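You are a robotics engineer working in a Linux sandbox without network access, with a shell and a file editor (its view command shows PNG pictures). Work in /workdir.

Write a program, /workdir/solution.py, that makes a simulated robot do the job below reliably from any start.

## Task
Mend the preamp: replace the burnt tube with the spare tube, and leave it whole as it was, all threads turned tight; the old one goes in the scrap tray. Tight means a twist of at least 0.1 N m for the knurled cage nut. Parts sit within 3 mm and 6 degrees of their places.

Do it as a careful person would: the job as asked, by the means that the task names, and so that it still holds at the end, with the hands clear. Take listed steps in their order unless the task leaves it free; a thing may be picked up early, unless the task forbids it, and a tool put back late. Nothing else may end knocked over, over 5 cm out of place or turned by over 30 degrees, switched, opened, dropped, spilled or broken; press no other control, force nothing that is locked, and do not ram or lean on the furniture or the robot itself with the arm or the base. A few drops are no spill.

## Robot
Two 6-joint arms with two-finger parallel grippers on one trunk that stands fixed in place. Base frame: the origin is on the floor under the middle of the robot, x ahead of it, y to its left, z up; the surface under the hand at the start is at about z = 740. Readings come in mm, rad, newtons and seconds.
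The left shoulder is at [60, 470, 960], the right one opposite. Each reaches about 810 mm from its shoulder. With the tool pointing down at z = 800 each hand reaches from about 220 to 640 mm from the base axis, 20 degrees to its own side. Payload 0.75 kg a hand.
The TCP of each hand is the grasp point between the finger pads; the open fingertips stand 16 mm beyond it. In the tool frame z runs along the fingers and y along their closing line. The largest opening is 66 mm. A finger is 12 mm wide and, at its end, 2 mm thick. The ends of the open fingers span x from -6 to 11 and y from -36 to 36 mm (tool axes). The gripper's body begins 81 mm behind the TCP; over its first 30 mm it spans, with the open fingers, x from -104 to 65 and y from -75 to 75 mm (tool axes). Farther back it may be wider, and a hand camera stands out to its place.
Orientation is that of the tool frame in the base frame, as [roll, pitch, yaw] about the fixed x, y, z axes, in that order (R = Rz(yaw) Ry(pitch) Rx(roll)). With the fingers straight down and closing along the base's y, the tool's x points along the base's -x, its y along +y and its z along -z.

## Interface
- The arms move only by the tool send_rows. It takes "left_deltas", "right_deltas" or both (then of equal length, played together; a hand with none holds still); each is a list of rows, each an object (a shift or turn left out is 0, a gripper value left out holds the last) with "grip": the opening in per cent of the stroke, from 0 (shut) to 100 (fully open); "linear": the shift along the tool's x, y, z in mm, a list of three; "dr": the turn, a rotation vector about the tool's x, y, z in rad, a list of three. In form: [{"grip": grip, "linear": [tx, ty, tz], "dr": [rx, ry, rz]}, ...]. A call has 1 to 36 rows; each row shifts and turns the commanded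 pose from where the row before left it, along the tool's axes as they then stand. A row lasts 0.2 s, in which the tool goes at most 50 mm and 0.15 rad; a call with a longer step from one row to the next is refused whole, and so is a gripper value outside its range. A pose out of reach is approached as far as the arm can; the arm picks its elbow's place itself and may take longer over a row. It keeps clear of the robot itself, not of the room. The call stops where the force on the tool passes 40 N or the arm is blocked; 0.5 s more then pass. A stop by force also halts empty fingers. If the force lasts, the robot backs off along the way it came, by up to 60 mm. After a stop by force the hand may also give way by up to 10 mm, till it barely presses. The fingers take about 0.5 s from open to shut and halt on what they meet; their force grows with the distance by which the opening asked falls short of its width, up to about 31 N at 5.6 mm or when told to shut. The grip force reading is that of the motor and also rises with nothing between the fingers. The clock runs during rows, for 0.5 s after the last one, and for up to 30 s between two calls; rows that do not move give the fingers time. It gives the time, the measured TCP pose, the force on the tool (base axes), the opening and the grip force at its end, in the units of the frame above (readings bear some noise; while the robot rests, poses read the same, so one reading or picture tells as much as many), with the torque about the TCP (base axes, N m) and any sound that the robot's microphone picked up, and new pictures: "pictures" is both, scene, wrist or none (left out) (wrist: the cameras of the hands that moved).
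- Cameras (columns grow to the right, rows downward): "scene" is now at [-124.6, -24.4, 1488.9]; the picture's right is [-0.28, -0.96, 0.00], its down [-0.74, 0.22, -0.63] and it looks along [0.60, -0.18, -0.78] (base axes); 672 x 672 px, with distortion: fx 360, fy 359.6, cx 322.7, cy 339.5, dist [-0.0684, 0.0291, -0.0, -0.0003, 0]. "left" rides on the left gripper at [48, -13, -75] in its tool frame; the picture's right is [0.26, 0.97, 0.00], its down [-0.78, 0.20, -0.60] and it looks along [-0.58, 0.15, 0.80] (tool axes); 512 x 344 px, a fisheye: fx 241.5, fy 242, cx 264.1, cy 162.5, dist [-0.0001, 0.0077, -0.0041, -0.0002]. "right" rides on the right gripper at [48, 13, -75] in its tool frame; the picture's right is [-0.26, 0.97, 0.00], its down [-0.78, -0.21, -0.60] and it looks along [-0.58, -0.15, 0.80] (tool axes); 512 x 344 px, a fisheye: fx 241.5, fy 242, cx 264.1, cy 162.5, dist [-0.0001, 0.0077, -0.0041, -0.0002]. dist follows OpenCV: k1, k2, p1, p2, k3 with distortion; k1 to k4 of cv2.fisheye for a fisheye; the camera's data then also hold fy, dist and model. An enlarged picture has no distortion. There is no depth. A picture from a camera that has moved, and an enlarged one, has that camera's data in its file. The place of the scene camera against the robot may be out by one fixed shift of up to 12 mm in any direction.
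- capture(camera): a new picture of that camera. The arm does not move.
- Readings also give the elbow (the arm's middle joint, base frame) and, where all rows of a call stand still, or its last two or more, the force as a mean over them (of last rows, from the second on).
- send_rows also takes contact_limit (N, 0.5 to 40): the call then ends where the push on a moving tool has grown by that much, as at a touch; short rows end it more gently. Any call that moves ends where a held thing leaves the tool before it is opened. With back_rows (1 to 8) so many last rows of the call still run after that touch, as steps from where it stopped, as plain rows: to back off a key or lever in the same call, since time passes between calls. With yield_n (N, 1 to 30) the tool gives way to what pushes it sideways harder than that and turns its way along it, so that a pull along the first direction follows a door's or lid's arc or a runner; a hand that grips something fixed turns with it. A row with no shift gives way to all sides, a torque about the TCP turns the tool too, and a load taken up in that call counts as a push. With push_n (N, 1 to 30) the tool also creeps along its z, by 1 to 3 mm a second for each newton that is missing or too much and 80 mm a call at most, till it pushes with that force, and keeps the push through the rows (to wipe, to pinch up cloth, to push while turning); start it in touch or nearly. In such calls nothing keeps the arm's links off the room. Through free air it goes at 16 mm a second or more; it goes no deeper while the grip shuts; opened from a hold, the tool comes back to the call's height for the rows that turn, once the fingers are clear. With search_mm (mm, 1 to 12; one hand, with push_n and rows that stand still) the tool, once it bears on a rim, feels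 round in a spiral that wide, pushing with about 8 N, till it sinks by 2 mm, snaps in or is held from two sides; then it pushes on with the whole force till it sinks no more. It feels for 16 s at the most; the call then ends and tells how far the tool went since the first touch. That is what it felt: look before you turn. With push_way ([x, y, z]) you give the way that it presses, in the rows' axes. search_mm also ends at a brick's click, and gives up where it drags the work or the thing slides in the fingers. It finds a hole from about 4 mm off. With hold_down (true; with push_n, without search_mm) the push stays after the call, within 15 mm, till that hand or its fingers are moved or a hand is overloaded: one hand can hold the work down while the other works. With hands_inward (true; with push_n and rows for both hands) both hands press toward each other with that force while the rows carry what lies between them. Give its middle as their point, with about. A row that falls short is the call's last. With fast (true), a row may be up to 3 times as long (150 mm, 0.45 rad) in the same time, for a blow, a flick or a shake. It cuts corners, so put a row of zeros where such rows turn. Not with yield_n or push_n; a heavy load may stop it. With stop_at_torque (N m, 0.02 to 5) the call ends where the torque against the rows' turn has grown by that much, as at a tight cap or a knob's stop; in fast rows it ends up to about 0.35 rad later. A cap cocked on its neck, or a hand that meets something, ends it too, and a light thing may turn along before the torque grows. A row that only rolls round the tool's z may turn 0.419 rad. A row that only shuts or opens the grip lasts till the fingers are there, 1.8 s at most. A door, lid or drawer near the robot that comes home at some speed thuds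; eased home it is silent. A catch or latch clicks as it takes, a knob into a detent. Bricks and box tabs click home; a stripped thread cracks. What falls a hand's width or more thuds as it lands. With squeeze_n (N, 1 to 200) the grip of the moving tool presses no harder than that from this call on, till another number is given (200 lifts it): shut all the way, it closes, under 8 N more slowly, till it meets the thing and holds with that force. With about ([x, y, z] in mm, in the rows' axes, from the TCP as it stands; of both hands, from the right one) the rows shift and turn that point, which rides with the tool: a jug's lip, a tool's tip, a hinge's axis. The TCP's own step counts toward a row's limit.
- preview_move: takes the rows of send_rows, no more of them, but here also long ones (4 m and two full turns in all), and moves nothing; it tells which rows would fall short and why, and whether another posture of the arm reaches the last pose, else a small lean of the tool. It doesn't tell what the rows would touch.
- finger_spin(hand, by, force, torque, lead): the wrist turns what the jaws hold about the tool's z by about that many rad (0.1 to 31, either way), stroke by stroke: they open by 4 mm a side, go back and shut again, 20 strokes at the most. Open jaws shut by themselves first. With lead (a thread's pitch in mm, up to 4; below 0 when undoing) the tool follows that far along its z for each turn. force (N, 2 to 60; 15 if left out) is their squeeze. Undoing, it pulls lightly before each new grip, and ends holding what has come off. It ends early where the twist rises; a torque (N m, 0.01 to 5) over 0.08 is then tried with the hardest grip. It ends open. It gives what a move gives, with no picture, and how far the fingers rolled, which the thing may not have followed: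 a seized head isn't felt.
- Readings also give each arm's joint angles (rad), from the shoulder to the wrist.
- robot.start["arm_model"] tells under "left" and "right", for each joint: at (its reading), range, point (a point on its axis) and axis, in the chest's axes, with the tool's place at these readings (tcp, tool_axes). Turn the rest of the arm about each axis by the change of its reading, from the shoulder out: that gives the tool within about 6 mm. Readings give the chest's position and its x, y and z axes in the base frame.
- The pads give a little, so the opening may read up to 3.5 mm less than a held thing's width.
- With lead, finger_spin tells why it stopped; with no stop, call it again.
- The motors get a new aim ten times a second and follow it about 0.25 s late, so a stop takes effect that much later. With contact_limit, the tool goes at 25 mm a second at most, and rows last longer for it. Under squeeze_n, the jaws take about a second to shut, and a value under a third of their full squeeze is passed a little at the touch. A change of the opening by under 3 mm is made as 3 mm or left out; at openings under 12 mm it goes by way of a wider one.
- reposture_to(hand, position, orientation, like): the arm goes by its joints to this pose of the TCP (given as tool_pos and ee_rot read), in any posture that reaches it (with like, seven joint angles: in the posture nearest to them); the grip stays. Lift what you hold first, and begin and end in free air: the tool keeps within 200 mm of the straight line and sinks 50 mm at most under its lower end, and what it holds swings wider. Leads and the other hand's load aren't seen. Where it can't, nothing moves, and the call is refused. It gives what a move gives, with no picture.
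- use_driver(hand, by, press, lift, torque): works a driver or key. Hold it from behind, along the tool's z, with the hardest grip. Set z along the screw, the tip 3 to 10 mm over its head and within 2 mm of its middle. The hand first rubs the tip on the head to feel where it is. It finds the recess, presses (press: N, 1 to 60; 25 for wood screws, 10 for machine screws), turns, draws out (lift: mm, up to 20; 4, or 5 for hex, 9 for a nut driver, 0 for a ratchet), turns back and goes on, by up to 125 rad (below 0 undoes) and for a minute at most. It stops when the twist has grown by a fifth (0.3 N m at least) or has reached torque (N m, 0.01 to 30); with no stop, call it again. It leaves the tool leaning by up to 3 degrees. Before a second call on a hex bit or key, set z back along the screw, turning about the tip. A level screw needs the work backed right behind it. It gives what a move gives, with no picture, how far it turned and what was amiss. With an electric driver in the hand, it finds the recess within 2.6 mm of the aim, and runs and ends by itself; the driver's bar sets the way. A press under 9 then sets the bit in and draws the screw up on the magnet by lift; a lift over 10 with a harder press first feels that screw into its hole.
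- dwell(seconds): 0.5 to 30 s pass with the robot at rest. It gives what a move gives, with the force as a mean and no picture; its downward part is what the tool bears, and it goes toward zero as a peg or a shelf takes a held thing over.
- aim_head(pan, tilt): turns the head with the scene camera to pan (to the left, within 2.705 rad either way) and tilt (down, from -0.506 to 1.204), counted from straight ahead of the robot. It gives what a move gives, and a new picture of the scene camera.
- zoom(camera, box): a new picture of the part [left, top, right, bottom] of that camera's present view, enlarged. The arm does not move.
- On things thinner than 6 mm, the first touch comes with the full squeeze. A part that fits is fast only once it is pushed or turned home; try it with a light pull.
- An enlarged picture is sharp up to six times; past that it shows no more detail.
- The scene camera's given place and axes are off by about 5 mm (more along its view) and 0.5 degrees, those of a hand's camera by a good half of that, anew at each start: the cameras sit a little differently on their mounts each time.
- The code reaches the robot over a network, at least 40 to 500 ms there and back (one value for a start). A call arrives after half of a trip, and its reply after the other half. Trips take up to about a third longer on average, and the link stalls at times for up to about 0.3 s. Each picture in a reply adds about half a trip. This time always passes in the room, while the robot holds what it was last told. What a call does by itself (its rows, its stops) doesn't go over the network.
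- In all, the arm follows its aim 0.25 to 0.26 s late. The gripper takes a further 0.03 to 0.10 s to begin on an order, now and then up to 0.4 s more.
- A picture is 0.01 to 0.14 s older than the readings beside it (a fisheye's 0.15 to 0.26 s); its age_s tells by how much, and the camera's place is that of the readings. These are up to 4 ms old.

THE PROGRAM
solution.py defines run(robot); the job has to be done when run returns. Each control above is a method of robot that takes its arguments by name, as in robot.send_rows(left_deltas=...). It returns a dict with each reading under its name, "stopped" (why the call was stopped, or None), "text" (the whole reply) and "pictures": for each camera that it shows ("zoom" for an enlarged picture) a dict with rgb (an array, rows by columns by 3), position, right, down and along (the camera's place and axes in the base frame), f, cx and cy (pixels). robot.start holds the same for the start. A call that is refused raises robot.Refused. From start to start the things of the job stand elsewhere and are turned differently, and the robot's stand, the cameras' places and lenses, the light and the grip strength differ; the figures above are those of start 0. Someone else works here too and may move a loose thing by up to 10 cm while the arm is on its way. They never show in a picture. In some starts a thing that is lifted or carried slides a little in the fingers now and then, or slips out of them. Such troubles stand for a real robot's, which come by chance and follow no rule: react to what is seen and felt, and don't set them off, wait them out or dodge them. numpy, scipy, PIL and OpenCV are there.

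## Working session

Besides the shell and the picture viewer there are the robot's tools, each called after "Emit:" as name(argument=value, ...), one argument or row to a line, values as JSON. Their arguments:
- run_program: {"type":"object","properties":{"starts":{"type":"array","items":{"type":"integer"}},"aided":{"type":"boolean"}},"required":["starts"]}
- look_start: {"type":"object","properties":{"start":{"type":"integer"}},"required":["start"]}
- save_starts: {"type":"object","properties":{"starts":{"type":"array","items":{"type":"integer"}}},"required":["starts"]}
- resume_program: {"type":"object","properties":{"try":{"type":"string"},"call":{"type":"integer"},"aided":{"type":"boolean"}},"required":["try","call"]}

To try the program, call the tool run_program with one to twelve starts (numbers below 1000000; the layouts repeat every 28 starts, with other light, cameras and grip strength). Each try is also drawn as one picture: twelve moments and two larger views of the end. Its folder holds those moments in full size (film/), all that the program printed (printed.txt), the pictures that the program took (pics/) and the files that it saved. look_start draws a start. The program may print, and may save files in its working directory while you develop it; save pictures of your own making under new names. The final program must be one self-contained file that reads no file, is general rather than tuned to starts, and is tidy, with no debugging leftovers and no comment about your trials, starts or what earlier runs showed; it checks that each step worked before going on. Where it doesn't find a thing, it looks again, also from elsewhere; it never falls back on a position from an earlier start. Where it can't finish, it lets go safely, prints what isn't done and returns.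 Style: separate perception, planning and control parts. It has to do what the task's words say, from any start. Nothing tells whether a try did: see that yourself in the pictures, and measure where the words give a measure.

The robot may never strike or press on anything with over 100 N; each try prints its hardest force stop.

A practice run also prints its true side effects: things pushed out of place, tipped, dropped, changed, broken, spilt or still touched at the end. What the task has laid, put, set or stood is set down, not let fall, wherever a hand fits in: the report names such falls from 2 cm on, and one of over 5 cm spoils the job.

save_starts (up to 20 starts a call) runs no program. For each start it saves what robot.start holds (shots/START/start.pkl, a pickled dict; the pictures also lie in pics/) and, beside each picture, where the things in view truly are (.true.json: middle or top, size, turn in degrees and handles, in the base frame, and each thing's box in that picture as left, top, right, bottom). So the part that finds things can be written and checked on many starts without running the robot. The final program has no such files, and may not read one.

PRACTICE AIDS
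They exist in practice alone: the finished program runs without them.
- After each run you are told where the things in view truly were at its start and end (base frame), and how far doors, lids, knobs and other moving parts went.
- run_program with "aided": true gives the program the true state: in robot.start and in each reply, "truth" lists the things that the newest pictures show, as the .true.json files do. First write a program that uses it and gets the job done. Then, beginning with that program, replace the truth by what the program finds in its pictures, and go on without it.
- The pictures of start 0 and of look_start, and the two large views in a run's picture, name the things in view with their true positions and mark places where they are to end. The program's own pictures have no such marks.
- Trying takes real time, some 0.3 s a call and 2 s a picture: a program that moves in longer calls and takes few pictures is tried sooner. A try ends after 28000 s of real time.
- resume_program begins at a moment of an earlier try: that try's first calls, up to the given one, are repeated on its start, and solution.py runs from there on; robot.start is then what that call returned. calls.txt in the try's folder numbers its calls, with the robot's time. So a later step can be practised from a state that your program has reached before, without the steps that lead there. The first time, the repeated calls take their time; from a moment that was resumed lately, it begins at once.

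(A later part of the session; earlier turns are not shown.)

```bash
cd /workdir; cat src/d_hand.py src/g_job.py
```

```text
# ======================================================================
# Control: one arm with its gripper and camera
# ======================================================================

STROKE = 66.0
STIFFNESS = np.array([110.0, 120.0, 220.0, 42.0, 60.0, 14.0])
SELF_STEERING = {"push_n", "yield_n"}
STRETCH = np.array([0, -0.5, 1, 0, -0.5, 0])
ROLL = np.eye(6)[5]


class Link:
    """The line to the robot; it hands each reply's readings to both hands."""

    def __init__(self, robot):
        self.robot, self.reply, self.hands, self.moving, self.sounds = robot, robot.start, [], False, ""

    def call(self, control, **arguments):
        """Pictures are older than the readings beside them, so the arms come to rest before one is taken."""
        if self.moving and control in ("capture", "zoom"):
            self.call("dwell", seconds=0.5)
        self.moving = control in ("send_rows", "aim_head")
        try:
            reply = getattr(self.robot, control)(**arguments)
        except self.robot.Refused as refusal:
            raise Setback(f"the robot refused {control}: {refusal}") from refusal
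        if "left_tool_pos" in reply:
            self.reply = reply
            self.sounds += "".join(line for line in reply["text"].splitlines() if line.startswith("heard"))
            for hand in self.hands:
                hand.read(reply)
        return reply


class Arm:
    """Moves one soft arm. Each motor's aim is led ahead of its joint by what friction and load take."""

    def __init__(self, link, side):
        self.link, self.side, self.sign = link, side, 1 if side == "left" else -1
        start = link.reply
        chest = pose(start["chest position"], from_axes(start["chest axes"]))
        self.kinematics = Kinematics(link.robot.start["arm_model"][side], chest)
        self.model = ArmModel(self.kinematics)
        self.joints, self.held = None, None
        self.read(start)
        self.aim = self.felt_aim()
        link.hands.append(self)

    def read(self, reply):
        turn = Rotation.from_euler("xyz", reply[self.side + "_ee_rot"]).as_matrix()
        told = pose(reply[self.side + "_tool_pos"], turn)
        joints = np.array(reply[self.side + "_joint angles"], float)[JOINTS]
        scale = np.array([6, 6, 6, 900, 900, 900.0])
        slope = self.kinematics.jacobian(joints) * scale[:, None]
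        miss = twist_between(self.kinematics.forward(joints), told) * scale
        joints += np.linalg.solve(slope.T @ slope + 1500.0 ** 2 * np.eye(6), slope.T @ miss)
        if self.joints is not None:
            self.model.moved(norm((joints - self.joints) * [500, 500, 330, 200, 200, 100]))
        self.joints = joints
        self.opening = float(reply[self.side + "_grip_width"])
        self.squeeze = float(reply[self.side + "_grip_force"])
        self.force = np.array(reply[self.side + "_wrist_force"], float)
        self.torque = np.array(reply[self.side + "_ft_torque"], float)

    @property
    def frame(self):
        return self.model.tool(self.joints)

    @property
    def position(self):
        return self.frame[:3, 3]

    def miss(self, goal):
        return twist_between(self.frame, goal)

    def band(self, joints):
        """The leads at which each joint just moves backwards and forwards, with what the hand holds."""
        return self.friction(joints) + (self.lead_for(joints, self.held.weight * Z) if self.held else 0)

    def friction(self, joints):
        points = self.kinematics.chain(joints)[1]
        reach = norm((points[4] - points[1])[:2])
        return np.array([[-3.5, -14 - 0.062 * reach, -12.5, -2.5, -5.5, -4], [2.5, -2.5, 2.5, 3.5, 3.5, 4]]) / 1000

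    def felt_aim(self):
        """The motors' aim as their torques tell it."""
        _, points, axes = self.kinematics.chain(self.joints)
        torques = np.r_[(np.cross(points[4] - points[:3], self.force) * axes[:3]).sum(1) / 1000,
                        axes[3:] @ self.torque]
        return self.joints + self.friction(self.joints).mean(0) - (torques - [0, 0.7, 0.2, 0, 0, 0]) / STIFFNESS

    def within_reach(self, goal, elbow=ELBOW_LEAST):
        """The goal, leaned about the grasp point as far as is needed to keep the elbow bent."""
        shoulder, span = self.model.span(elbow)
        for _ in range(6):
            arm = carry(goal, -HAND_LENGTH * Z) - shoulder
            axis = np.cross(goal[:3, 2], unit(arm))
            if norm(arm) < span + 0.01 or norm(axis) < 0.2:
                break
            goal = twist_pose(np.r_[0, 0, 0, axis * (norm(arm) - span) / HAND_LENGTH / (axis @ axis)], goal[:3, 3]) @ goal
        return goal

    def solve(self, goal):
        """Motor angles that truly put the tool at goal, or None."""
        joints = self.model.joints_for(self.within_reach(goal))
        if joints is None:
            return None
        joints[5] = wrap(joints[5])
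        limits = self.kinematics.limits
        return joints if ((joints > limits[:, 0] + 0.04) & (joints < limits[:, 1] - 0.04)).all() else None

    def rows(self, aims):
        """Rows through the aims, split where a step is too long for one."""
        rows, before = [], self.aim
        for aim in aims:
            step = twist_between(self.kinematics.forward(before), self.kinematics.forward(aim))
            only_rolls = np.abs(aim - before)[:5].max() < 1e-9
            count = int(max(norm(step[:3]) / 46, norm(step[3:]) / (0.41 if only_rolls else 0.143))) + 1
            frames = [self.kinematics.forward(before + (aim - before) * part / count) for part in range(count + 1)]
            for first, second in zip(frames, frames[1:]):
                step = inv(first) @ second
                row = {"linear": step[:3, 3].tolist(), "dr": rotvec(step[:3, :3]).tolist()}
                rows.append({"dr": [0.0, 0.0, row["dr"][2]]} if only_rolls else row)
            before = aim
        return rows

    def send(self, rows, aim=None, **options):
        """Plays rows that end at aim; tells whether all of them ran."""
        whole = True
        for first in range(0, len(rows), 36):
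            reply = self.link.call("send_rows", **{self.side + "_deltas": rows[first:first + 36]}, **options)
            if reply["stopped"] or "out of reach" in reply["text"]:
                whole = False
                break
        if not whole or SELF_STEERING & set(options):
            self.aim = self.felt_aim()
        elif aim is not None:
            self.aim = aim
        if self.held and not self.feels(self.held):
            self.held.lose(fallen=True)
            name, self.held = self.held.name, None
            raise Setback(f"the {name} has slipped out of the fingers")
        return whole

    def feels(self, thing):
        return self.opening > thing.width - 5

    def drive(self, aims, rest=0, **options):
        return self.send(self.rows(aims) + [{}] * rest, aims[-1], **options)

    def lead_for(self, joints, force):
        """The further lead that makes the tool push with force."""
        return self.kinematics.jacobian(joints)[:3].T @ force / 1000 / STIFFNESS

    def follow(self, postures, push=None, rest=0, **options):
        """Takes the joints through the postures; with push (N) the tool is expected to touch something."""
        start, band = self.joints, self.band(self.joints)
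        lead, before, aims = np.clip(self.aim - start, *band), start, []
        for joints in postures:
            way, band = joints - before, self.band(joints)
            lead = lead + np.clip(np.where(way > 0, band[1], band[0]) - lead, -30 * abs(way), 30 * abs(way))
            aims.append(joints + lead + (0 if push is None else self.lead_for(joints, push)))
            before = joints
        whole = self.drive(aims, rest, **options)
        if whole and push is None:
            self.forgive_stretch()
            arrived = (np.abs(self.joints - start) > 0.004) & (np.abs(lead - band).min(0) < 0.001)
            self.aim = self.aim + np.where(arrived, 0.5, 0) * (self.joints + lead - self.aim)
            self.aim = np.clip(self.aim, self.joints + band[0] - 0.012, self.joints + band[1] + 0.012)
        return whole

    def forgive_stretch(self):
        """The robot solves a nearly stretched arm loosely; the elbow shows by how much."""
        lead, band = (self.aim - self.joints)[2], self.band(self.joints)[:, 2]
        self.aim = self.aim - STRETCH * (lead - np.clip(lead, *band))

    def line(self, goals, pace, start=None):
        """Postures along straight lines through the goals, at most pace mm apart."""
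        postures = [self.joints if start is None else start]
        frame = self.model.tool(postures[0])
        for goal in goals:
            twist = twist_between(frame, goal)
            count = int(max(norm(twist[:3]) / pace, norm(twist[3:]) / min(0.12, pace / 150))) + 1
            for part in (np.arange(count) + 1) / count:
                joints = self.solve(twist_pose(twist * part, frame[:3, 3]) @ frame)
                if joints is None or np.abs(joints - postures[-1]).max() > 1.0:
                    raise Setback(f"the {self.side} hand cannot reach {goal[:3, 3].round()}")
                postures.append(joints)
            frame = goal
        return postures[1:]

    def glide(self, *goals, pace=20.0, **options):
        return self.follow(self.line(goals, pace), **options)

    def arc(self, start, end, pace):
        """Postures along a straight line in joint space."""
        frames = self.kinematics.skeletons(np.linspace(start, end, 13))[2]
        steps = np.array([twist_between(before, after) for before, after in zip(frames, frames[1:])])
        length = np.linalg.norm(steps[:, :3], axis=1).max() / pace
        turn = np.linalg.norm(steps[:, 3:], axis=1).max() / min(0.125, pace / 240)
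        return list(np.linspace(start, end, int(12 * max(length, turn)) + 2)[1:])

    def press(self, force, rest=1, steps=2):
        """Pushes with about this force (N) beyond the friction; tells how far the tool gave way along it."""
        start, band = self.position, self.band(self.joints)
        lead = self.lead_for(self.joints, force)
        slack = band.mean(0) + np.clip(8 * lead, *(band - band.mean(0)))
        self.drive([self.joints + slack + lead * (i + 1) / steps for i in range(steps)], rest)
        return float((self.position - start) @ unit(force))

    def feel_in(self):
        """Lets the held thing, which bears on a rim, feel round for the hole under a light push."""
        self.send([{}] * 3, push_n=3, search_mm=5, push_way=(-self.frame[2, :3]).tolist())

    def relax(self, *then, **options):
        """Aims at the middle of each joint's friction, where the arm neither pushes nor creeps, then plays rows."""
        aim = self.joints + self.band(self.joints).mean(0)
        return self.send(self.rows([aim]) + list(then), aim, **options)

    def correction(self, goal, point, tolerances):
        """What is amiss, and the step of the fewest and finest joints that mends it (None when all is well)."""
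        across, height, tilt = tolerances
        weights = across / np.array([across, across, height, tilt, tilt, tilt])
        here, goal = carry(self.frame, point), self.within_reach(goal)
        miss = np.r_[carry(goal, point) - here, self.miss(goal)[3:]] * weights
        slope = self.kinematics.jacobian(self.joints)
        slope[:3] += np.cross(slope[3:].T, here - self.position).T
        slope *= weights[:, None]
        choices = [[3, 4, 5], [0, 3, 4, 5], [0, 1, 3, 4, 5], [0, 2, 3, 4, 5], [0, 1, 2, 3, 4, 5]]
        stretched = self.joints[2] < ELBOW_LEAST - 0.08 and norm(miss[3:]) < 3 * across
        if max(norm(miss[:2]), abs(miss[2]), 0 if stretched else norm(miss[3:])) < across:
            return miss / weights, None
        for used in choices[:3] if stretched else choices:
            step = np.zeros(6)
            step[used] = np.linalg.solve(slope[:, used].T @ slope[:, used] + 9 * np.eye(len(used)),
                                         slope[:, used].T @ miss)
            if norm(miss - slope @ step) < 0.7 * across:
                break
        return miss / weights, step

    def settle(self, goal, point=0 * Z, across=0.5, height=1.2, tilt=0.012, tries=7):
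        """Brings a point of the tool to where goal has it; the last millimetres are the wrist's."""
        for attempt in range(tries + 1):
            lenience = 1 if attempt < tries - 1 else 3
            miss, step = self.correction(goal, point, (across, height * lenience, tilt * lenience))
            if step is None or attempt == tries:
                return miss
            start, band = self.joints, self.band(self.joints)
            moving = np.abs(step) > 0.0008
            lead = np.where(moving, np.where(step > 0, band[1], band[0]), band.mean(0))
            if self.drive([start + step * moving + lead], rest=1):
                self.forgive_stretch()
                self.aim = self.aim + np.where(moving, 0.6, 0) * np.clip(self.joints + lead - self.aim, -0.012, 0.012)

    @property
    def wrist(self):
        """The last joint's angle, counted anticlockwise as seen from behind the hand."""
        return self.sign * self.joints[5]

    def roll(self, angle, pace=0.41, first=(), push=0 * Z, **options):
        """Turns the last joint alone, all others relaxed but for the push; first are rows to play before."""
        relaxed = self.joints + self.band(self.joints).mean(0) + self.lead_for(self.joints, push)
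        count = int(abs(angle) / pace) + 1
        aims = [relaxed + ROLL * self.sign * angle * i / count for i in range(count + 1)]
        rows = self.rows(aims)
        return self.send(rows[:1] + list(first) + rows[1:], aims[-1], **options)

    def wind(self, angle):
        """Turns the last joint on by a small angle; tells the twist (N m) that it then meets."""
        self.drive([self.aim + ROLL * self.sign * angle], rest=2)
        return float(np.sign(angle) * self.torque @ self.kinematics.forward(self.joints)[:3, 2])


def grip_row(opening):
    return {"grip": float(np.clip(100 * opening / STROKE, 0, 100))}


class Hand(Arm):
    """An arm with its fingers and its camera."""

    def __init__(self, link, side):
        super().__init__(link, side)
        picture = link.call("capture", camera=side)["pictures"][side]
        self.lens = View(picture)
        self.mount = inv(self.kinematics.forward(self.joints)) @ self.lens.frame

    def grip(self, opening, rest=0, **options):
        return self.send([grip_row(opening)] + [{}] * rest, **options)

    def fingers(self, margin=1.5):
        return finger_solids(self.opening, margin=margin), self.frame

    def view(self, box=None, finest=np.inf):
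        if box is None:
            view = View(self.link.call("capture", camera=self.side)["pictures"][self.side])
        else:
            view = View(self.link.call("zoom", camera=self.side, box=list(box))["pictures"]["zoom"], finest)
        view.frame = self.frame @ self.mount
        return view

    def close_view(self, points, grain=4.0):
        """An enlarged picture of these points (grain pixels a mm at most), or the plain one where they fill most of it."""
        self.lens.frame = self.frame @ self.mount
        return self.view(self.lens.box_round(points, 24, 110), grain * norm(points.mean(0) - self.lens.eye))

    def find_mount(self, openings=(66, 24)):
        """Measures where the camera sits against the fingertips."""
        views = []
        for opening in openings:
            self.grip(opening, rest=1)
            views.append((self.view((150, 50, 380, 204)), self.opening))
        spread, supports = np.array([2.5, 2.5, 2.5, 0.005, 0.005, 0.005]), []
        doubt, pivot = np.diag(spread ** 2), self.mount[:3, 3].copy()
        for view, opening in views:
            view.frame = self.mount
            bodies = [(finger_solids(opening, BLACK), np.eye(4))]
            start = None if supports else search_picture(view, bodies, [], 12 * Z, 36)
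            fit = fit_edges(view, bodies, [], pivot, doubt, (24, 14, 8, 5, 3), start=start)
            supports.append(fit.support)
            if fit.holds(0.6):
                self.mount, doubt = inv(fit.motion) @ self.mount, fit.covariance
        return min(supports) >= 0.6

    def register(self, view, landmarks, others, pivot, slacks, least=40, widest=54, support=0.45):
        """Corrects the arm's model by where the landmarks show in its camera's view.

        slacks are how far they may have moved on the table (mm), tried in turn till they fit well. The
        result is their share of the correction, or None where the picture does not show them.
        """
        slope, arm_doubt = self.model.doubt(self.joints, pivot)
        others, best = [*others, self.fingers(2.5)], None
        for slack in slacks:
            own = np.diag(np.square([slack, slack, 0, 0, 0, min(slack / 50, 0.15)]))
            doubt = arm_doubt + own
            blur = view.focal[0] * np.sqrt(np.trace(doubt[:3, :3])) / norm(pivot - view.eye)
            rolls = (-0.07, -0.035, 0, 0.035, 0.07) if doubt[5, 5] > 0.02 ** 2 else (0,)
            start = search_picture(view, landmarks, others, pivot, min(widest, 3 * blur), rolls) if min(widest, blur) > 5 else None
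            fit = fit_edges(view, landmarks, others, pivot, doubt, (12, 8, 5, 3), start=start)
            if best is None or fit.merit > 1.12 * best[0].merit:
                best = fit, own, doubt
            if fit.holds(0.6, least):
                break
        fit, own, doubt = best
        if not fit.holds(support, least):
            return None
        self.model.learn(slope, doubt, -fit.twist, fit.covariance)
        view.frame = self.frame @ self.mount
        return twist_pose(own @ np.linalg.solve(doubt, fit.twist), pivot)

    def outline(self):
        """Rough solids of the whole arm, for what it hides from the scene camera."""
        (elbow,), (wrist,), _ = self.model.skeletons(self.joints[None])
        bodies = [([Box((-35, 35), (-65, 65), (-80, 20), UNKNOWN), Box((-40, 70), (-85, 85), (-110, -65), UNKNOWN),
                    Box((-125, 45), (-45, 45), (-235, -88), UNKNOWN)], self.frame)]
        for start, end in ((self.kinematics.shoulder, elbow), (elbow, wrist)):
            turn = Rotation.align_vectors([unit(end - start)], [Z])[0].as_matrix()
            bodies.append(([Cylinder(0, 0, 55, (-40, norm(end - start) + 30), UNKNOWN)], pose(start, turn)))
        return bodies


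# ======================================================================
# Control: the job, step by step
# ======================================================================

TRIES_PER_STEP = 6


class Job(Worker):
    """Picks each step from where the parts are, so that it can go on after any setback."""

    def __init__(self, robot):
        super().__init__(robot)
        self.uncalibrated, self.burnt = list(self.hands), None

    def steps_left(self):
        """What remains to be done, in its order: each step's name, its method and that method's arguments."""
        bench, steps = self.bench, []
        if self.uncalibrated:
            steps.append(("find the things on the bench", self.orient))
        steps += [(f"find where the {part.name} fell", self.find, part) for part in bench.movable if part.fallen]
        in_the_way = [part for part in (*bench.nuts, bench.cage, bench.bar)
                      if part.askew or not bench.spare.seated and (part.bearer is not None or not part.known)]
        in_the_way.sort(key=lambda part: part.askew and part.middle[2] < TABLE + 85)
        steps += [(f"take the {part.name} off", self.remove, part) for part in in_the_way]
        if self.burnt is None or self.burnt.bearer is not bench.tray:
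            steps.append(("lay the burnt tube in the scrap tray", self.scrap))
        for part in (bench.spare, bench.bar, bench.cage):
            if steps or not part.seated:
                steps.append((f"fit the {part.name}", self.fit, part))
        opened = bool(steps)
        return steps + [(f"screw the {nut.name} tight", self.fasten, nut)
                        for nut in bench.nuts[::-1] if opened or not nut.seated]

    def orient(self):
        bench = self.bench
        self.find_preamp()
        bench.find_leaflet()
        bench.survey()
        bench.preamp.doubt = 0.2
        while self.uncalibrated:
            self.calibrate(self.uncalibrated[0])
            self.uncalibrated.pop(0)
        for thing in (bench.spare, bench.tray):
            if thing.place is None:
                self.find(thing)

    def remove(self, part):
        if not part.known:
            return self.find(part)
        if isinstance(part, Nut) and part.bearer is self.bench.preamp and not part.askew:
            self.unscrew(part)
        self.bench.survey()
        places = self.parking(part)
        self.set_down(self.fetch(part, places, self.hands), places)

    def scrap(self):
        bench = self.bench
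        if self.burnt is None:
            self.withdraw()
            self.burnt = bench.burnt_tube()
            if self.burnt is None:
                raise Setback("the burnt tube cannot be told from the others")
            bench.spare.seat = self.burnt.seat
        self.find(bench.tray)
        if self.burnt.place is None:
            self.find(self.burnt)
        places = tray_places(bench.tray)
        self.set_down(self.fetch(self.burnt, places, self.hands), places, bench.tray)
        if not self.look_in_tray(self.burnt):
            self.burnt.lose(fallen=True)
            raise Setback("the burnt tube does not show in the tray")

    def fit(self, part):
        self.find(part)
        places = likenesses(part, self.bench.preamp.frame @ part.seat, part.rise, fitting=True)
        self.seat(self.fetch(part, places, self.hands), places)

    def fasten(self, nut):
        if nut.bearer is self.bench.preamp and nut.place[2, 3] > NUT_FOOT + THREAD - 0.2:
            self.unscrew(nut)
        if nut.wrong_way_up:
            self.find(nut)
            self.turn_over(nut)
        if nut.bearer is not self.bench.preamp:
            self.find(nut)
            places = self.parking(nut)
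            self.screw_on(self.fetch(nut, Options(places.frames, places.costs, fitting=True), [self.hand_for(nut)]))
        self.tighten(nut)

    def recover(self):
        """After a setback: lets go of what is not being carried, clears the view and looks at the preamp afresh."""
        bench = self.bench
        for hand in self.hands:
            if not hand.held and hand.squeeze > 5:
                hand.relax(grip_row(hand.opening + 11), {})
        if bench.cage.fallen and bench.over_seat(bench.cage):
            bench.cage.bearer, bench.cage.place, bench.cage.askew = bench.preamp, shifted(bench.cage.seat, 8 * Z), True
        self.find_preamp()
        bench.preamp.doubt = 3.0

    def work(self):
        failures, shaken = [], False
        while self.steps_left():
            name, step, *arguments = self.steps_left()[0]
            if failures.count(name) == TRIES_PER_STEP:
                return
            try:
                if shaken:
                    self.recover()
                shaken = False
                step(*arguments)
            except Setback as setback:
                print(f"Setback while trying to {name}: {setback}.")
                failures.append(name)
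                shaken = True

    def leave(self):
        """Sets down whatever is still held and takes the hands away."""
        for hand in self.hands:
            try:
                if hand.held:
                    self.set_down(hand, self.parking(hand.held))
                elif hand.squeeze > 5:
                    hand.relax(grip_row(hand.opening + 11), {})
                if not self.at_home(hand):
                    self.go(hand, self.home_of(hand))
            except Setback as setback:
                print(f"The {hand.side} hand is not clear: {setback}.")


def run(robot):
    job = Job(robot)
    job.work()
    job.leave()
    left = [name for name, *_ in job.steps_left()]
    print("Not done: " + "; ".join(left) + "." if left else "The preamp is mended.")
```

```bash
cd /workdir; cat src/e_bench.py src/bb_parts.py
```

```text
# ======================================================================
# Perception: what is known of the bench, and the looks that keep it true
# ======================================================================

LIKELY = 0.82


class Bench:
    def __init__(self, link, hands):
        self.link, self.hands = link, hands
        self.preamp = Preamp("preamp")
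        self.tubes = [Tube("tube", pose((0, y, TUBE_FOOT)), self.preamp) for y in SOCKET_YS]
        self.bar = Bar("clamp bar", pose(Z * BAR_FOOT), self.preamp)
        self.cage = Cage("cage", pose(Z * CAGE_FOOT), self.preamp)
        self.nuts = [Nut(name, pose((0, y, NUT_FOOT)), self.preamp)
                     for name, y in (("right nut", -POST_Y), ("left nut", POST_Y))]
        self.spare, self.tray, self.stand = Tube("spare tube"), Tray("scrap tray"), Stand("tube stand")
        self.leaflet, self.trunk = Leaflet("leaflet"), Trunk("trunk", np.eye(4))
        self.movable = [self.tray, self.stand, self.cage, self.bar, *self.nuts, *self.tubes, self.spare]
        self.scene_fix, self.wide, self.free = np.eye(4), None, FreeTable()

    def things(self, *without):
        """All things whose place is known."""
        return [thing for thing in (self.preamp, self.leaflet, self.trunk, *self.movable)
                if thing.known and thing not in without]

    def obstacles(self, *without):
        return [thing for thing in self.things(*without) if thing.bearer not in self.hands]

    def bodies(self, *without):
        return [thing.body for thing in self.things(*without)]

    def assembly(self):
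        return [self.preamp, *(thing for thing in self.movable if thing.bearer is self.preamp and not thing.askew)]

    def arms(self):
        return [body for hand in self.hands for body in hand.outline()]

    def covers(self, *without):
        """What may hide a thing on the table from the scene camera."""
        tall = [thing for thing in self.things(*without) if thing.corners[:, 2].max() > TABLE + 45]
        return [(thing.bulk, thing.frame) for thing in tall] + self.arms()

    def scene_view(self, points=None):
        box = None if points is None else self.wide.box_round(points, 10, 112)
        if box is None:
            view = self.wide = View(self.link.call("capture", camera="scene")["pictures"]["scene"])
        else:
            view = View(self.link.call("zoom", camera="scene", box=box)["pictures"]["zoom"])
        view.frame = self.scene_fix @ view.frame
        return view

    def find_preamp(self):
        """Finds the preamp with the scene camera; its known size also tells that camera's height and tilt."""
        preamp, before, closed = self.preamp, self.preamp.place, self.cage.bearer is self.preamp
        arms = self.arms()
        shades = Shades(self.scene_view(), arms)
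        for score, spot in shades.matches(preamp.closed_marks if closed else preamp.marks, BENCH, angles(60), cell=4):
            if score < 0.7:
                break
            preamp.lay(spot)
            view, parts = self.scene_view(preamp.corners), self.assembly()
            bodies, others = [part.body for part in parts], arms + [part.body for part in self.movable if part.askew]
            start = search_picture(view, bodies, others, preamp.middle, 30, (-0.03, 0, 0.03), stride=3)
            fit = fit_edges(view, bodies, others, preamp.middle, (15, 15, 8, 0.009, 0.009, 0.06), (16, 10, 6, 4, 3), start=start)
            if fit.holds(0.33, 100):
                seen = fit.motion @ preamp.frame
                preamp.lay(seen)
                self.scene_fix = preamp.frame @ inv(seen) @ self.scene_fix
                return True
        preamp.place = before
        return False

    def find_leaflet(self):
        shades = Shades(self.scene_view(), self.covers(self.leaflet))
        behind = square(self.preamp.frame @ pose(X * 230), 170)
        yaws = yaw_of(self.preamp.frame) + np.arange(-36, 37, 4) * DEG
        self.leaflet.lay(shades.matches(self.leaflet.marks, behind, yaws, cell=4, count=1)[0][1])

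    def survey(self):
        """Checks with the scene camera that what lies on the table is still there, and looks for what is not."""
        shades = Shades(self.scene_view(), self.covers())
        for thing in self.movable:
            if thing.bearer is not None or thing.fallen:
                continue
            shades.cover(self.covers(thing))
            if thing.place is not None:
                yaws = yaw_of(thing.spot) + np.array([-6, 0, 6]) * DEG
                if (shades.share_seen(thing.marks, thing.spot) < 0.85
                        or shades.matches(thing.marks, square(thing.spot, 9), yaws, count=1)[0][0] > LIKELY):
                    continue
            self.search(thing, shades, BENCH, self.scene_view)
        shades.cover(self.covers())
        self.free.update(shades, np.vstack([thing.corners for thing in self.obstacles(self.trunk, self.leaflet)]))

    def over_seat(self, part):
        """Tells whether a lost part was last known over its seat."""
        return norm((part.last - self.preamp.frame @ part.seat)[:2, 3]) < 60

    def sighting(self, view, part, covers):
        things = self.things(part)
        alike = [(other.bulk, other.frame) for other in things if part.topples and other.shade == part.shade]
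        return Sighting(view, [*covers, *alike], [other.body for other in things])

    def hints(self, part):
        """Points of the table where the scene camera shows something of a part's colour."""
        shades = Shades(self.scene_view(), [(other.bulk, other.frame) for other in self.things(part)] + self.arms())
        return [spot[:3, 3] for score, spot in shades.matches(part.marks, BENCH, yaws_of(part), count=2) if score > 0.72]

    def find_fallen(self, part, sightings, point):
        """Works out from several pictures how a fallen part lies round a point; tells whether they show it."""
        seat = self.preamp.frame @ part.seat
        guesses = colour_guesses(part, sightings, point) if part.topples else seat_guesses(part, seat)
        frame = pose_of_fallen(part, guesses, sightings)
        if frame is None:
            return False
        frame = right_way_up(part, frame)
        part.bearer, part.fallen, part.doubt = self.preamp, False, 3.0
        part.put(at_rest(part, frame))
        level = part.frame[2, 2] > np.cos(4 * DEG)
        if isinstance(part, Nut) and level and norm((part.place - part.seat)[:3, 3]) < 5:
            part.place = shifted(part.seat, Z * THREAD)
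        elif level and part.frame[2, 3] < TABLE + 2:
            part.lay(part.frame)
        else:
            part.askew, part.on_edge = True, isinstance(part, Bar) and part.frame[2, 0] > 0.7
        return True

    def locate_askew(self, hand, part):
        """Measures with the hand's camera how a part lies askew; tells whether it may still be there."""
        self.bearings(hand)
        sighting = self.sighting(hand.close_view(part.corners, 2.5), part, [hand.fingers(2.5)])
        spread = np.r_[2, 2, 1, np.full(3, part.play / 3)]
        frame, (fit,) = fit_loose(part, part.frame, [sighting], spread)
        if not fit.holds(0.55):
            start = search_picture(sighting.view, [part.body], sighting.others, part.middle, 20)
            farther, (other,) = fit_loose(part, start @ part.frame, [sighting], spread)
            if other.holds(0.55, 16):
                frame, fit = farther, other
        part.put(at_rest(part, frame))
        return fit.holds(0.35) or fit.count < 16

    def find_in_tray(self, hand, tube):
        """Tells whether the hand's camera shows a tube lying within the tray's walls."""
        shades, floor = Shades(hand.view(), [hand.fingers(3)]), TABLE + TRAY_FLOOR
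        (score, spot), = shades.matches(tube.marks[:3], square(self.tray.spot, 75), yaws_of(tube), floor, count=1)
        if score < 0.75 or (np.abs((inv(self.tray.frame) @ spot)[:2, 3]) > (56, 38)).any():
            return False
        tube.lay(spot, floor)
        tube.hand_to(self.tray)
        return True

    def scan(self, hand, thing, point):
        """Looks for a thing round a point of the table with a hand's camera."""
        covers = [(other.bulk, other.frame) for other in self.things(thing) if other.middle[2] > TABLE + 40]
        return self.search(thing, Shades(hand.view(), [*covers, hand.fingers(3)]), square(pose(point), 220), hand.close_view)

    def search(self, thing, shades, area, close_view):
        """Lays the thing where the picture shows its marks and a close view best bears out its edges."""
        before, others = thing.place, self.things(thing)
        last, best = thing.last if before is None else before, (0.0, None)
        tall = [(other.bulk, other.frame) for other in others if other.middle[2] > TABLE + 40]
        for score, spot in shades.matches(thing.marks, area, yaws_of(thing), count=4):
            taken = any(type(other) is type(thing) and norm(other.middle[:2] - spot[:2, 3]) < 18 for other in others)
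            if score < LIKELY - 0.1 or taken or best[0] > 0.45:
                continue
            thing.lay(spot)
            view = close_view(thing.corners)
            close = Shades(view, tall, shades.table)
            spot = close.matches(thing.marks, square(spot, 14), yaws_of(thing, 6 * DEG), cell=2, count=1)[0][1]
            spots = spun(spot, (0, np.pi) if isinstance(thing, Tube) else (0,))
            support, score = lay_by_picture(thing, spots, close, [other.body for other in others])
            if support > np.interp(score, (0.55, 0.62, 0.78), (1, 0.65, 0.4)) and support * score > best[0]:
                best = support * score, thing.spot
        if best[1] is None:
            thing.place = before
            return False
        reversed_ = thing.period == np.pi and last is not None and last[:3, 0] @ best[1][:3, 0] < 0
        thing.lay(best[1] @ flat(0 * Z, np.pi * reversed_))
        thing.doubt = 5.0
        return True

    def bearings(self, hand, view=None):
        """Lets the hand find itself against the preamp; tells whether it did."""
        parts = self.assembly()
        pivot = carry(self.preamp.frame, Z * 90)
        others = self.bodies(*parts)
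        motion = hand.register(view or hand.view(), [part.body for part in parts], others, pivot, (self.preamp.doubt, 10))
        if motion is not None:
            self.preamp.lay(motion @ self.preamp.frame)
            self.preamp.doubt = 0.2
        return motion is not None

    def locate(self, hand, thing):
        """Measures with the hand's camera where a thing on the table lies; tells whether it is there."""
        view, before, others = hand.close_view(thing.corners), thing.place, self.bodies(thing)
        shades = Shades(view, [hand.fingers(3)])
        if thing.doubt > 2:
            yaws = yaw_of(thing.spot) + (np.arange(-16, 17, 4) * DEG if thing.period else np.zeros(1))
            marked = shades.matches(thing.marks, square(thing.spot, 24), yaws, cell=2, count=1)
            lay_by_picture(thing, (thing.spot, marked[0][1]), shades, [*others, hand.fingers(2.5)])
            thing.doubt = 8.0
        support = np.interp(shades.score(thing.marks, thing.spot), (0.5, 0.75), (0.6 if thing.doubt > 2 else 0.45, 0.25))
        motion = hand.register(view, [thing.body], others, thing.middle, [thing.doubt], 16, 0, support)
        if motion is None:
            thing.place = before
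            return False
        thing.lay(motion @ thing.spot)
        thing.doubt = 1.0
        return True

    def measure_hold(self, hand):
        """Measures how the held thing sits in the fingers, also after a long slide; tells whether the picture showed it."""
        thing, axes = hand.held, np.kron(np.eye(2), hand.frame[:3, :3])
        view = hand.view() if isinstance(thing, (Bar, Cage)) else hand.close_view(thing.corners)
        others, pivot = [*self.bodies(thing), hand.fingers(1.5)], carry(hand.frame, PAD)

        def fitted(slide, x=0.0, z=0.0, pitch=0.0):
            spread = np.array([slide, 0.4, slide, 0.02, 0.03 * slide, 0.015])
            start = twist_pose(axes @ (x, 0, z, 0, pitch, 0), pivot)
            return fit_edges(view, [thing.body], others, pivot, axes @ np.diag(spread ** 2) @ axes.T, (14, 10, 6, 4, 3), start=start)

        fit = fitted(thing.doubt)
        if not fit.holds(0.62, 16):
            starts = itertools.product((-7, 0, 7), (0, 6), (-0.2, 0, 0.2))
            slid = max((fitted(7, *start) for start in starts), key=lambda fit: fit.merit)
            fit = slid if slid.merit > 1.25 * fit.merit and slid.holds(0.55, 16) else fit
        if fit.holds(0.45, 16):
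            thing.put(fit.motion @ thing.frame)
            thing.doubt = 0.7
        return fit.holds(0.45, 16)

    def measure_seat(self, hand, part):
        """How far (mm, rad) a part that has been let go is from its place on the preamp; None where it does not show."""
        view, rest = hand.view(), [thing for thing in self.assembly() if thing is not part]
        others = [*self.bodies(*self.assembly()), hand.fingers(2.5)]
        pivot = carry(self.preamp.frame, Z * 90)
        motion = hand.register(view, [thing.body for thing in rest], [*others, (part.bulk, part.frame)], pivot, [self.preamp.doubt])
        if motion is not None:
            self.preamp.lay(motion @ self.preamp.frame)
        others += [thing.body for thing in rest]
        fit = fit_edges(view, [part.body], others, part.middle, (1.5, 1.5, 4, 0.03, 0.03, 0.02), (14, 10, 6, 4, 3))
        return fit.twist if fit.holds(0.45, 16) else None

    def burnt_tube(self):
        """The tube whose dome has gone milky, or None where the picture leaves a doubt."""
        view = self.scene_view(np.vstack([tube.corners for tube in self.tubes]))
        mottles = [mottle(view, tube) for tube in self.tubes]
        least, second = np.sort(mottles)[:2]
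        return self.tubes[int(np.argmin(mottles))] if least < 0.6 * second else None


# ======================================================================
# Perception: models of the things
# ======================================================================

WOOD, BLACK, TEAL, GREY = tone(225, 180, 125), tone(40, 37, 40), tone(50, 75, 85), tone(88, 82, 76)
RED, GOLD, SILVER, CREAM = tone(140, 58, 40), tone(190, 145, 40), tone(190, 180, 175), tone(140, 115, 85)
IVORY, BROWN, SCARLET, PAPER = tone(170, 155, 130), tone(160, 112, 68), tone(185, 48, 42), tone(200, 185, 165)

TABLE = 740.0
POST_Y, SOCKET_YS, PITCH, THREAD = 88.0, (-47.0, 0.0, 47.0), 1.0, 6.0
DECK, POST_TOP, TUBE_FOOT, BAR_FOOT, CAGE_FOOT, NUT_FOOT = 50.3, 143.0, 52.0, 123.0, 51.0, 135.0
NUT_HEIGHT, BAR_HEIGHT, CAGE_TOP, HANDLE_TOP, TUBE_HEIGHT, TRAY_FLOOR = 12.0, 9.0, 84.0, 100.5, 77.0, 4.0


def finger_solids(opening, colour=UNKNOWN, margin=0.0):
    """Both fingers in the tool frame, grown by margin."""
    solids = []
    for side in (-1, 1):
        wedge = np.array([(-1.1, 0, 15), (8.4, 0, 15), (-1.1, 2.4, 15), (8.4, 2.4, 15),
                          (-20.8, 5.4, -40), (19, 5.4, -40), (-20.8, 27.5, -40), (19, 27.5, -40)])
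        wedge += margin * np.array([(x, y, z) for z in (1, 0) for y in (-1, 1) for x in (-1, 1)])
        root = np.array([(x, y, z) for y in (5, 29) for x, z in
                         ((17, -32), (25, -33), (30, -39), (30, -48), (22, -80), (-28, -80), (-28, -52), (-21, -38))],
                        float)
        for corners in (wedge, root):
            corners[:, 1] = side * (corners[:, 1] + opening / 2)
        solids += [Hull(wedge, colour, () if margin else ((0, 1), (0, 4), (3, 7))), Hull(root)]
    return solids


def patch(xs, ys, z, spacing=4.0):
    return lattice(xs, ys, z, spacing)


def border(xs, ys, z, spacing=4.0):
    return np.vstack([patch(x, ys, z, spacing) for x in xs] + [patch(xs, y, z, spacing) for y in ys])


class Thing:
    """A thing with its model and its place in the frame of what bears it: the preamp, a hand, or the table.

    solids are what the cameras see and bulk is what the hands keep clear of. rest is its frame against
    the spot where it lies on the table. marks are level sets of points over that spot, each with the
    shade it shows. A turn by period about the upright leaves it looking the same. berth is the room that
    is kept round it, and opening how wide the fingers come to it. A part of the preamp has a seat there:
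    it is clear of the rest rise mm above it, begins to fit entry mm above it with its point at the height
    lead, and goes home under the presses (N). After a fall it may lie askew: its first guesses may then be
    out by play (rad), and when it is let go at one of the tilts in topples it drops flat.
    """

    solids, bulk, marks, rest, period = [], [], [], np.eye(4), 2 * np.pi
    weight, berth, width, opening, squeeze = 0.0, 50.0, 0.0, 0.0, 30
    rise, entry, lead, presses = 45.0, 0.0, 0.0, ()
    fallen, tumbled, askew, on_edge, play, topples = False, False, False, False, 0.15, ()

    def __init__(self, name, place=None, bearer=None):
        self.name, self.place, self.bearer = name, place, bearer
        self.seat, self.seated = None if bearer is None else place.copy(), bearer is not None
        self.doubt, self.last = 5.0, None
        corners = np.vstack([solid.bounds for solid in self.bulk])
        self.extent = Box(*zip(corners.min(0), corners.max(0)), UNKNOWN)

    @property
    def known(self):
        return self.place is not None and (not isinstance(self.bearer, Thing) or self.bearer.known)

    @property
    def frame(self):
        return self.place if self.bearer is None else self.bearer.frame @ self.place

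    @property
    def body(self):
        return self.solids, self.frame

    @property
    def corners(self):
        return carry(self.frame, lattice(*zip(self.extent.low, self.extent.high), 1000))

    @property
    def centre(self):
        return self.extent.bounds.mean(0)

    @property
    def middle(self):
        return carry(self.frame, self.centre)

    @property
    def shade(self):
        return self.marks[0][0] if self.marks else None

    @property
    def surface(self):
        """Points on its bulk, in its own frame."""
        return np.unique(np.vstack([solid.surface() for solid in self.bulk]).round(2), axis=0)

    @property
    def spot(self):
        return self.frame @ inv(self.rest)

    def put(self, frame):
        self.place = frame if self.bearer is None else inv(self.bearer.frame) @ frame

    def hand_to(self, bearer):
        frame = self.frame
        self.bearer = bearer
        self.put(frame)

    def lay(self, spot, level=TABLE):
        self.bearer, self.place = None, flat((*spot[:2, 3], level), yaw_of(spot)) @ self.rest

    def lose(self, fallen=False):
        self.last, self.bearer, self.place = self.frame, None, None
        self.fallen, self.seated, self.askew, self.on_edge = fallen, False, False, False
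        self.tumbled |= fallen

    def turned(self, vector):
        """The motion, in its own frame, that turns it about its centre."""
        return twist_pose(np.r_[0, 0, 0, vector], self.centre)


class Preamp(Thing):
    """Without its loose parts; the origin lies on the table under the middle socket, x points to its back."""

    bulk = [Box((-39, 116), (-110, 110), (1, DECK), TEAL, 1.5),
            Box((60.9, 107.7), (7.2, 82.7), (40, 95.8), BLACK, 4),
            *(Cylinder(86, y, 12, (40, 90.3), SILVER, 2) for y in (-35.3, -75.2)),
            *(Cylinder(0, y, 4.8, (40, BAR_FOOT - 2), SHINY, weight=0.6) for y in (-POST_Y, POST_Y)),
            *(Cylinder(0, y, 2.9, (BAR_FOOT - 2, POST_TOP - 2), SHINY, weight=0.6) for y in (-POST_Y, POST_Y))]
    solids = [*bulk, Box((-39.4, -39), (-109, 109), (2, DECK - 1), CREAM, weight=0),
              *(Cylinder(0, y, 17, (40, 62.3), IVORY) for y in SOCKET_YS)]
    marks = [("pale", np.vstack([circle(6, 90, 86, y) for y in (-35.3, -75.2)])),
             ("dark", patch((70, 102), (14, 76), 95)),
             ("teal", patch(-34, (-104, 104), DECK)),
             ("not dark", np.vstack([patch((-39, 0), y, 0) for y in (-124, 124)]))]
    closed_marks = [*marks, ("pale", patch((-2, 2), (-18, 18), CAGE_FOOT + HANDLE_TOP)),
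                    ("dark", border((-22, 22), (-102, 102), NUT_FOOT))]


class Cage(Thing):
    ends = sorted([side * slot + edge for side in (-1, 1) for slot in (40, 54, 68) for edge in (-3.7, 3.7)] + [-106, 106])
    sheet = (CAGE_TOP - 1.5, CAGE_TOP)
    handle = Box((-6.5, 6.5), (-23, 23), (CAGE_TOP - 2, HANDLE_TOP), SILVER, 2)
    solids = [handle]
    for first in range(0, len(ends), 2):
        solids.append(Box((-17, 17), ends[first:first + 2], sheet, BLACK))
    for side in (-1, 1):
        solids += [Box((side * 17, side * 28), (-106, 106), sheet, BLACK),
                   Box((-28, 28), (side * 103, side * 106), (0, sheet[0]), BLACK),
                   Box((side * 24, side * 27), (-103, 103), (2, sheet[0] - 1), UNKNOWN, weight=0)]
    bulk = [handle, Box((-28, 28), (-106, 106), (0, CAGE_TOP), BLACK)]
    marks = [("pale", patch((-2, 2), (-18, 18), HANDLE_TOP)), ("dark", border((-22, 22), (-100, 100), CAGE_TOP)),
             ("not dark", border((-42, 42), (-122, 122), CAGE_TOP))]
    period, weight, width, opening = np.pi, 2.8, 13.5, 30.0
    rise, entry, lead, presses, play = 105.0, 10.0, CAGE_TOP, (4, 6), 0.06


class Bar(Thing):
    bulk = [Box((-12.2, 12.2), (-98, 98), (0, BAR_HEIGHT), RED)]
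    solids = [*bulk, *(Cylinder(0, y, radius, (BAR_HEIGHT - 0.1, BAR_HEIGHT + 0.05), BLACK, weight=0.6)
                       for y, radius in ((-POST_Y, 3.4), (POST_Y, 3.4), *((y, 5.0) for y in SOCKET_YS)))]
    marks = [("red", border((-8, 8), (-93, 93), BAR_HEIGHT)), ("not red", border((-24, 24), (-110, 110), BAR_HEIGHT))]
    period, weight, entry, presses, topples = np.pi, 0.5, 20.0, (2, 4), (-0.9,)

    @property
    def width(self):
        return 8.0 if self.on_edge else 23.0

    @property
    def opening(self):
        return self.width + 15


class Nut(Thing):
    bulk = [Cylinder(0, 0, 9.7, (0, NUT_HEIGHT), GOLD, 0.7)]
    solids = [*bulk, Cylinder(0, 0, 2.6, (NUT_HEIGHT - 0.1, NUT_HEIGHT + 0.05), SHINY)]
    marks = [("gold", circle(6, NUT_HEIGHT)), ("not gold", circle(20, NUT_HEIGHT / 2))]
    period, weight, width, opening, squeeze = 0.0, 0.3, 18.2, 29.0, 200
    play, topples, wrong_way_up = 0.25, (-0.75, -0.55, -0.3, 0.3, 0.55, 0.75), False


class Tube(Thing):
    """The origin lies between the ends of the pins, z points to the tip."""

    solids = [Cylinder(0, 0, 7.5, (0, 11.5), UNKNOWN, weight=0), Cylinder(0, 0, 14.5, (11.5, 27), BLACK, 1),
              Cylinder(0, 0, 7.3, (31, 54), GREY, weight=0.7), Dome(58, 13.2, SHINY)]
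    bulk = [Cylinder(0, 0, 9, (0, 12), BLACK), Cylinder(0, 0, 14, (12, 63), BLACK),
            Cylinder(0, 0, 9, (63, 70), BLACK), Cylinder(0, 0, 2.5, (70, TUBE_HEIGHT), BLACK)]
    rest = pose((-38.5, 0, 15.3), rot(Y * 92.5 * DEG))
    marks = [("dark", patch((-24, -14), (-11, 11), 14, 2.5)), ("dim", patch((-6, 14), (-4, 4), 14, 2.5)),
             ("not dark", np.vstack([patch((-2, 14), y, 14) for y in (-14, 14)])),
             ("wood", border((-50, 48), (-26, 26), 8))]
    weight, berth, width, opening, squeeze = 0.4, 110.0, 25.0, 36.0, 26
    entry, presses = 11.0, (4, 8, 11, 14)


class Tray(Thing):
    bulk = [Box((-65, 65), (-45, 45), (0, TRAY_FLOOR), SCARLET),
            *(Box((side * 62, side * 65), (-45, 45), (0, 26), SCARLET) for side in (-1, 1)),
            *(Box((-65, 65), (side * 42, side * 45), (0, 26), SCARLET) for side in (-1, 1))]
    solids = [Hull([(x * (65 - taper), y * (45 - taper), z) for z, taper in ((0, 3), (26, 0))
                    for x, y in ((1, 1), (-1, 1), (-1, -1), (1, -1))], SCARLET,
                   [(first + side, first + (side + 1) % 4) for first in (0, 4) for side in range(4)])]
    marks = [("red", border((-60, 60), (-40, 40), 26)), ("red", patch((-40, 40), (-24, 24), 26, 8)),
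             ("not red", border((-72, 72), (-52, 52), 26))]
    period, berth = np.pi, 70.0


class Stand(Thing):
    bulk = [Box((-30, 30), (-30, 30), (0, 18), BROWN)]
    solids = [*bulk, Cylinder(0, 0, 10.5, (17.9, 18.05), tone(95, 62, 35))]
    marks = [("brown", border((-24, 24), (-24, 24), 18)), ("dim", circle(5, 18)),
             ("not brown", border((-42, 42), (-42, 42), 12)), ("wood", border((-46, 46), (-46, 46), 6))]
    period = np.pi / 2


class Leaflet(Thing):
    """The folded card behind the preamp; the origin is the middle of its front foot."""

    bulk = [Hull([(x, y, z) for y in (-210, 210) for x, z in ((0, 0), (193, 0), (125, 265), (135, 265))], PAPER)]
    solids = bulk
    marks = [("paper", patch(8, (-200, 200), 12)), ("not paper", patch(-14, (-200, 200), 0)),
             *(("paper", np.vstack([patch(z / 2, y, z) for y in (-203, 203)])) for z in (60, 140)),
             *(("not paper", np.vstack([patch(z / 2, y, z) for y in (-225, 225)])) for z in (30, 90))]


class Trunk(Thing):
    """The robot's own plate with the feet of its arms."""

    bulk = [Box((-300, 175), (-620, 620), (793, 834), UNKNOWN, weight=0),
            *(Cylinder(60, y, 105, (834, 925), UNKNOWN, weight=0) for y in (-470, 470))]
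    solids = bulk
```

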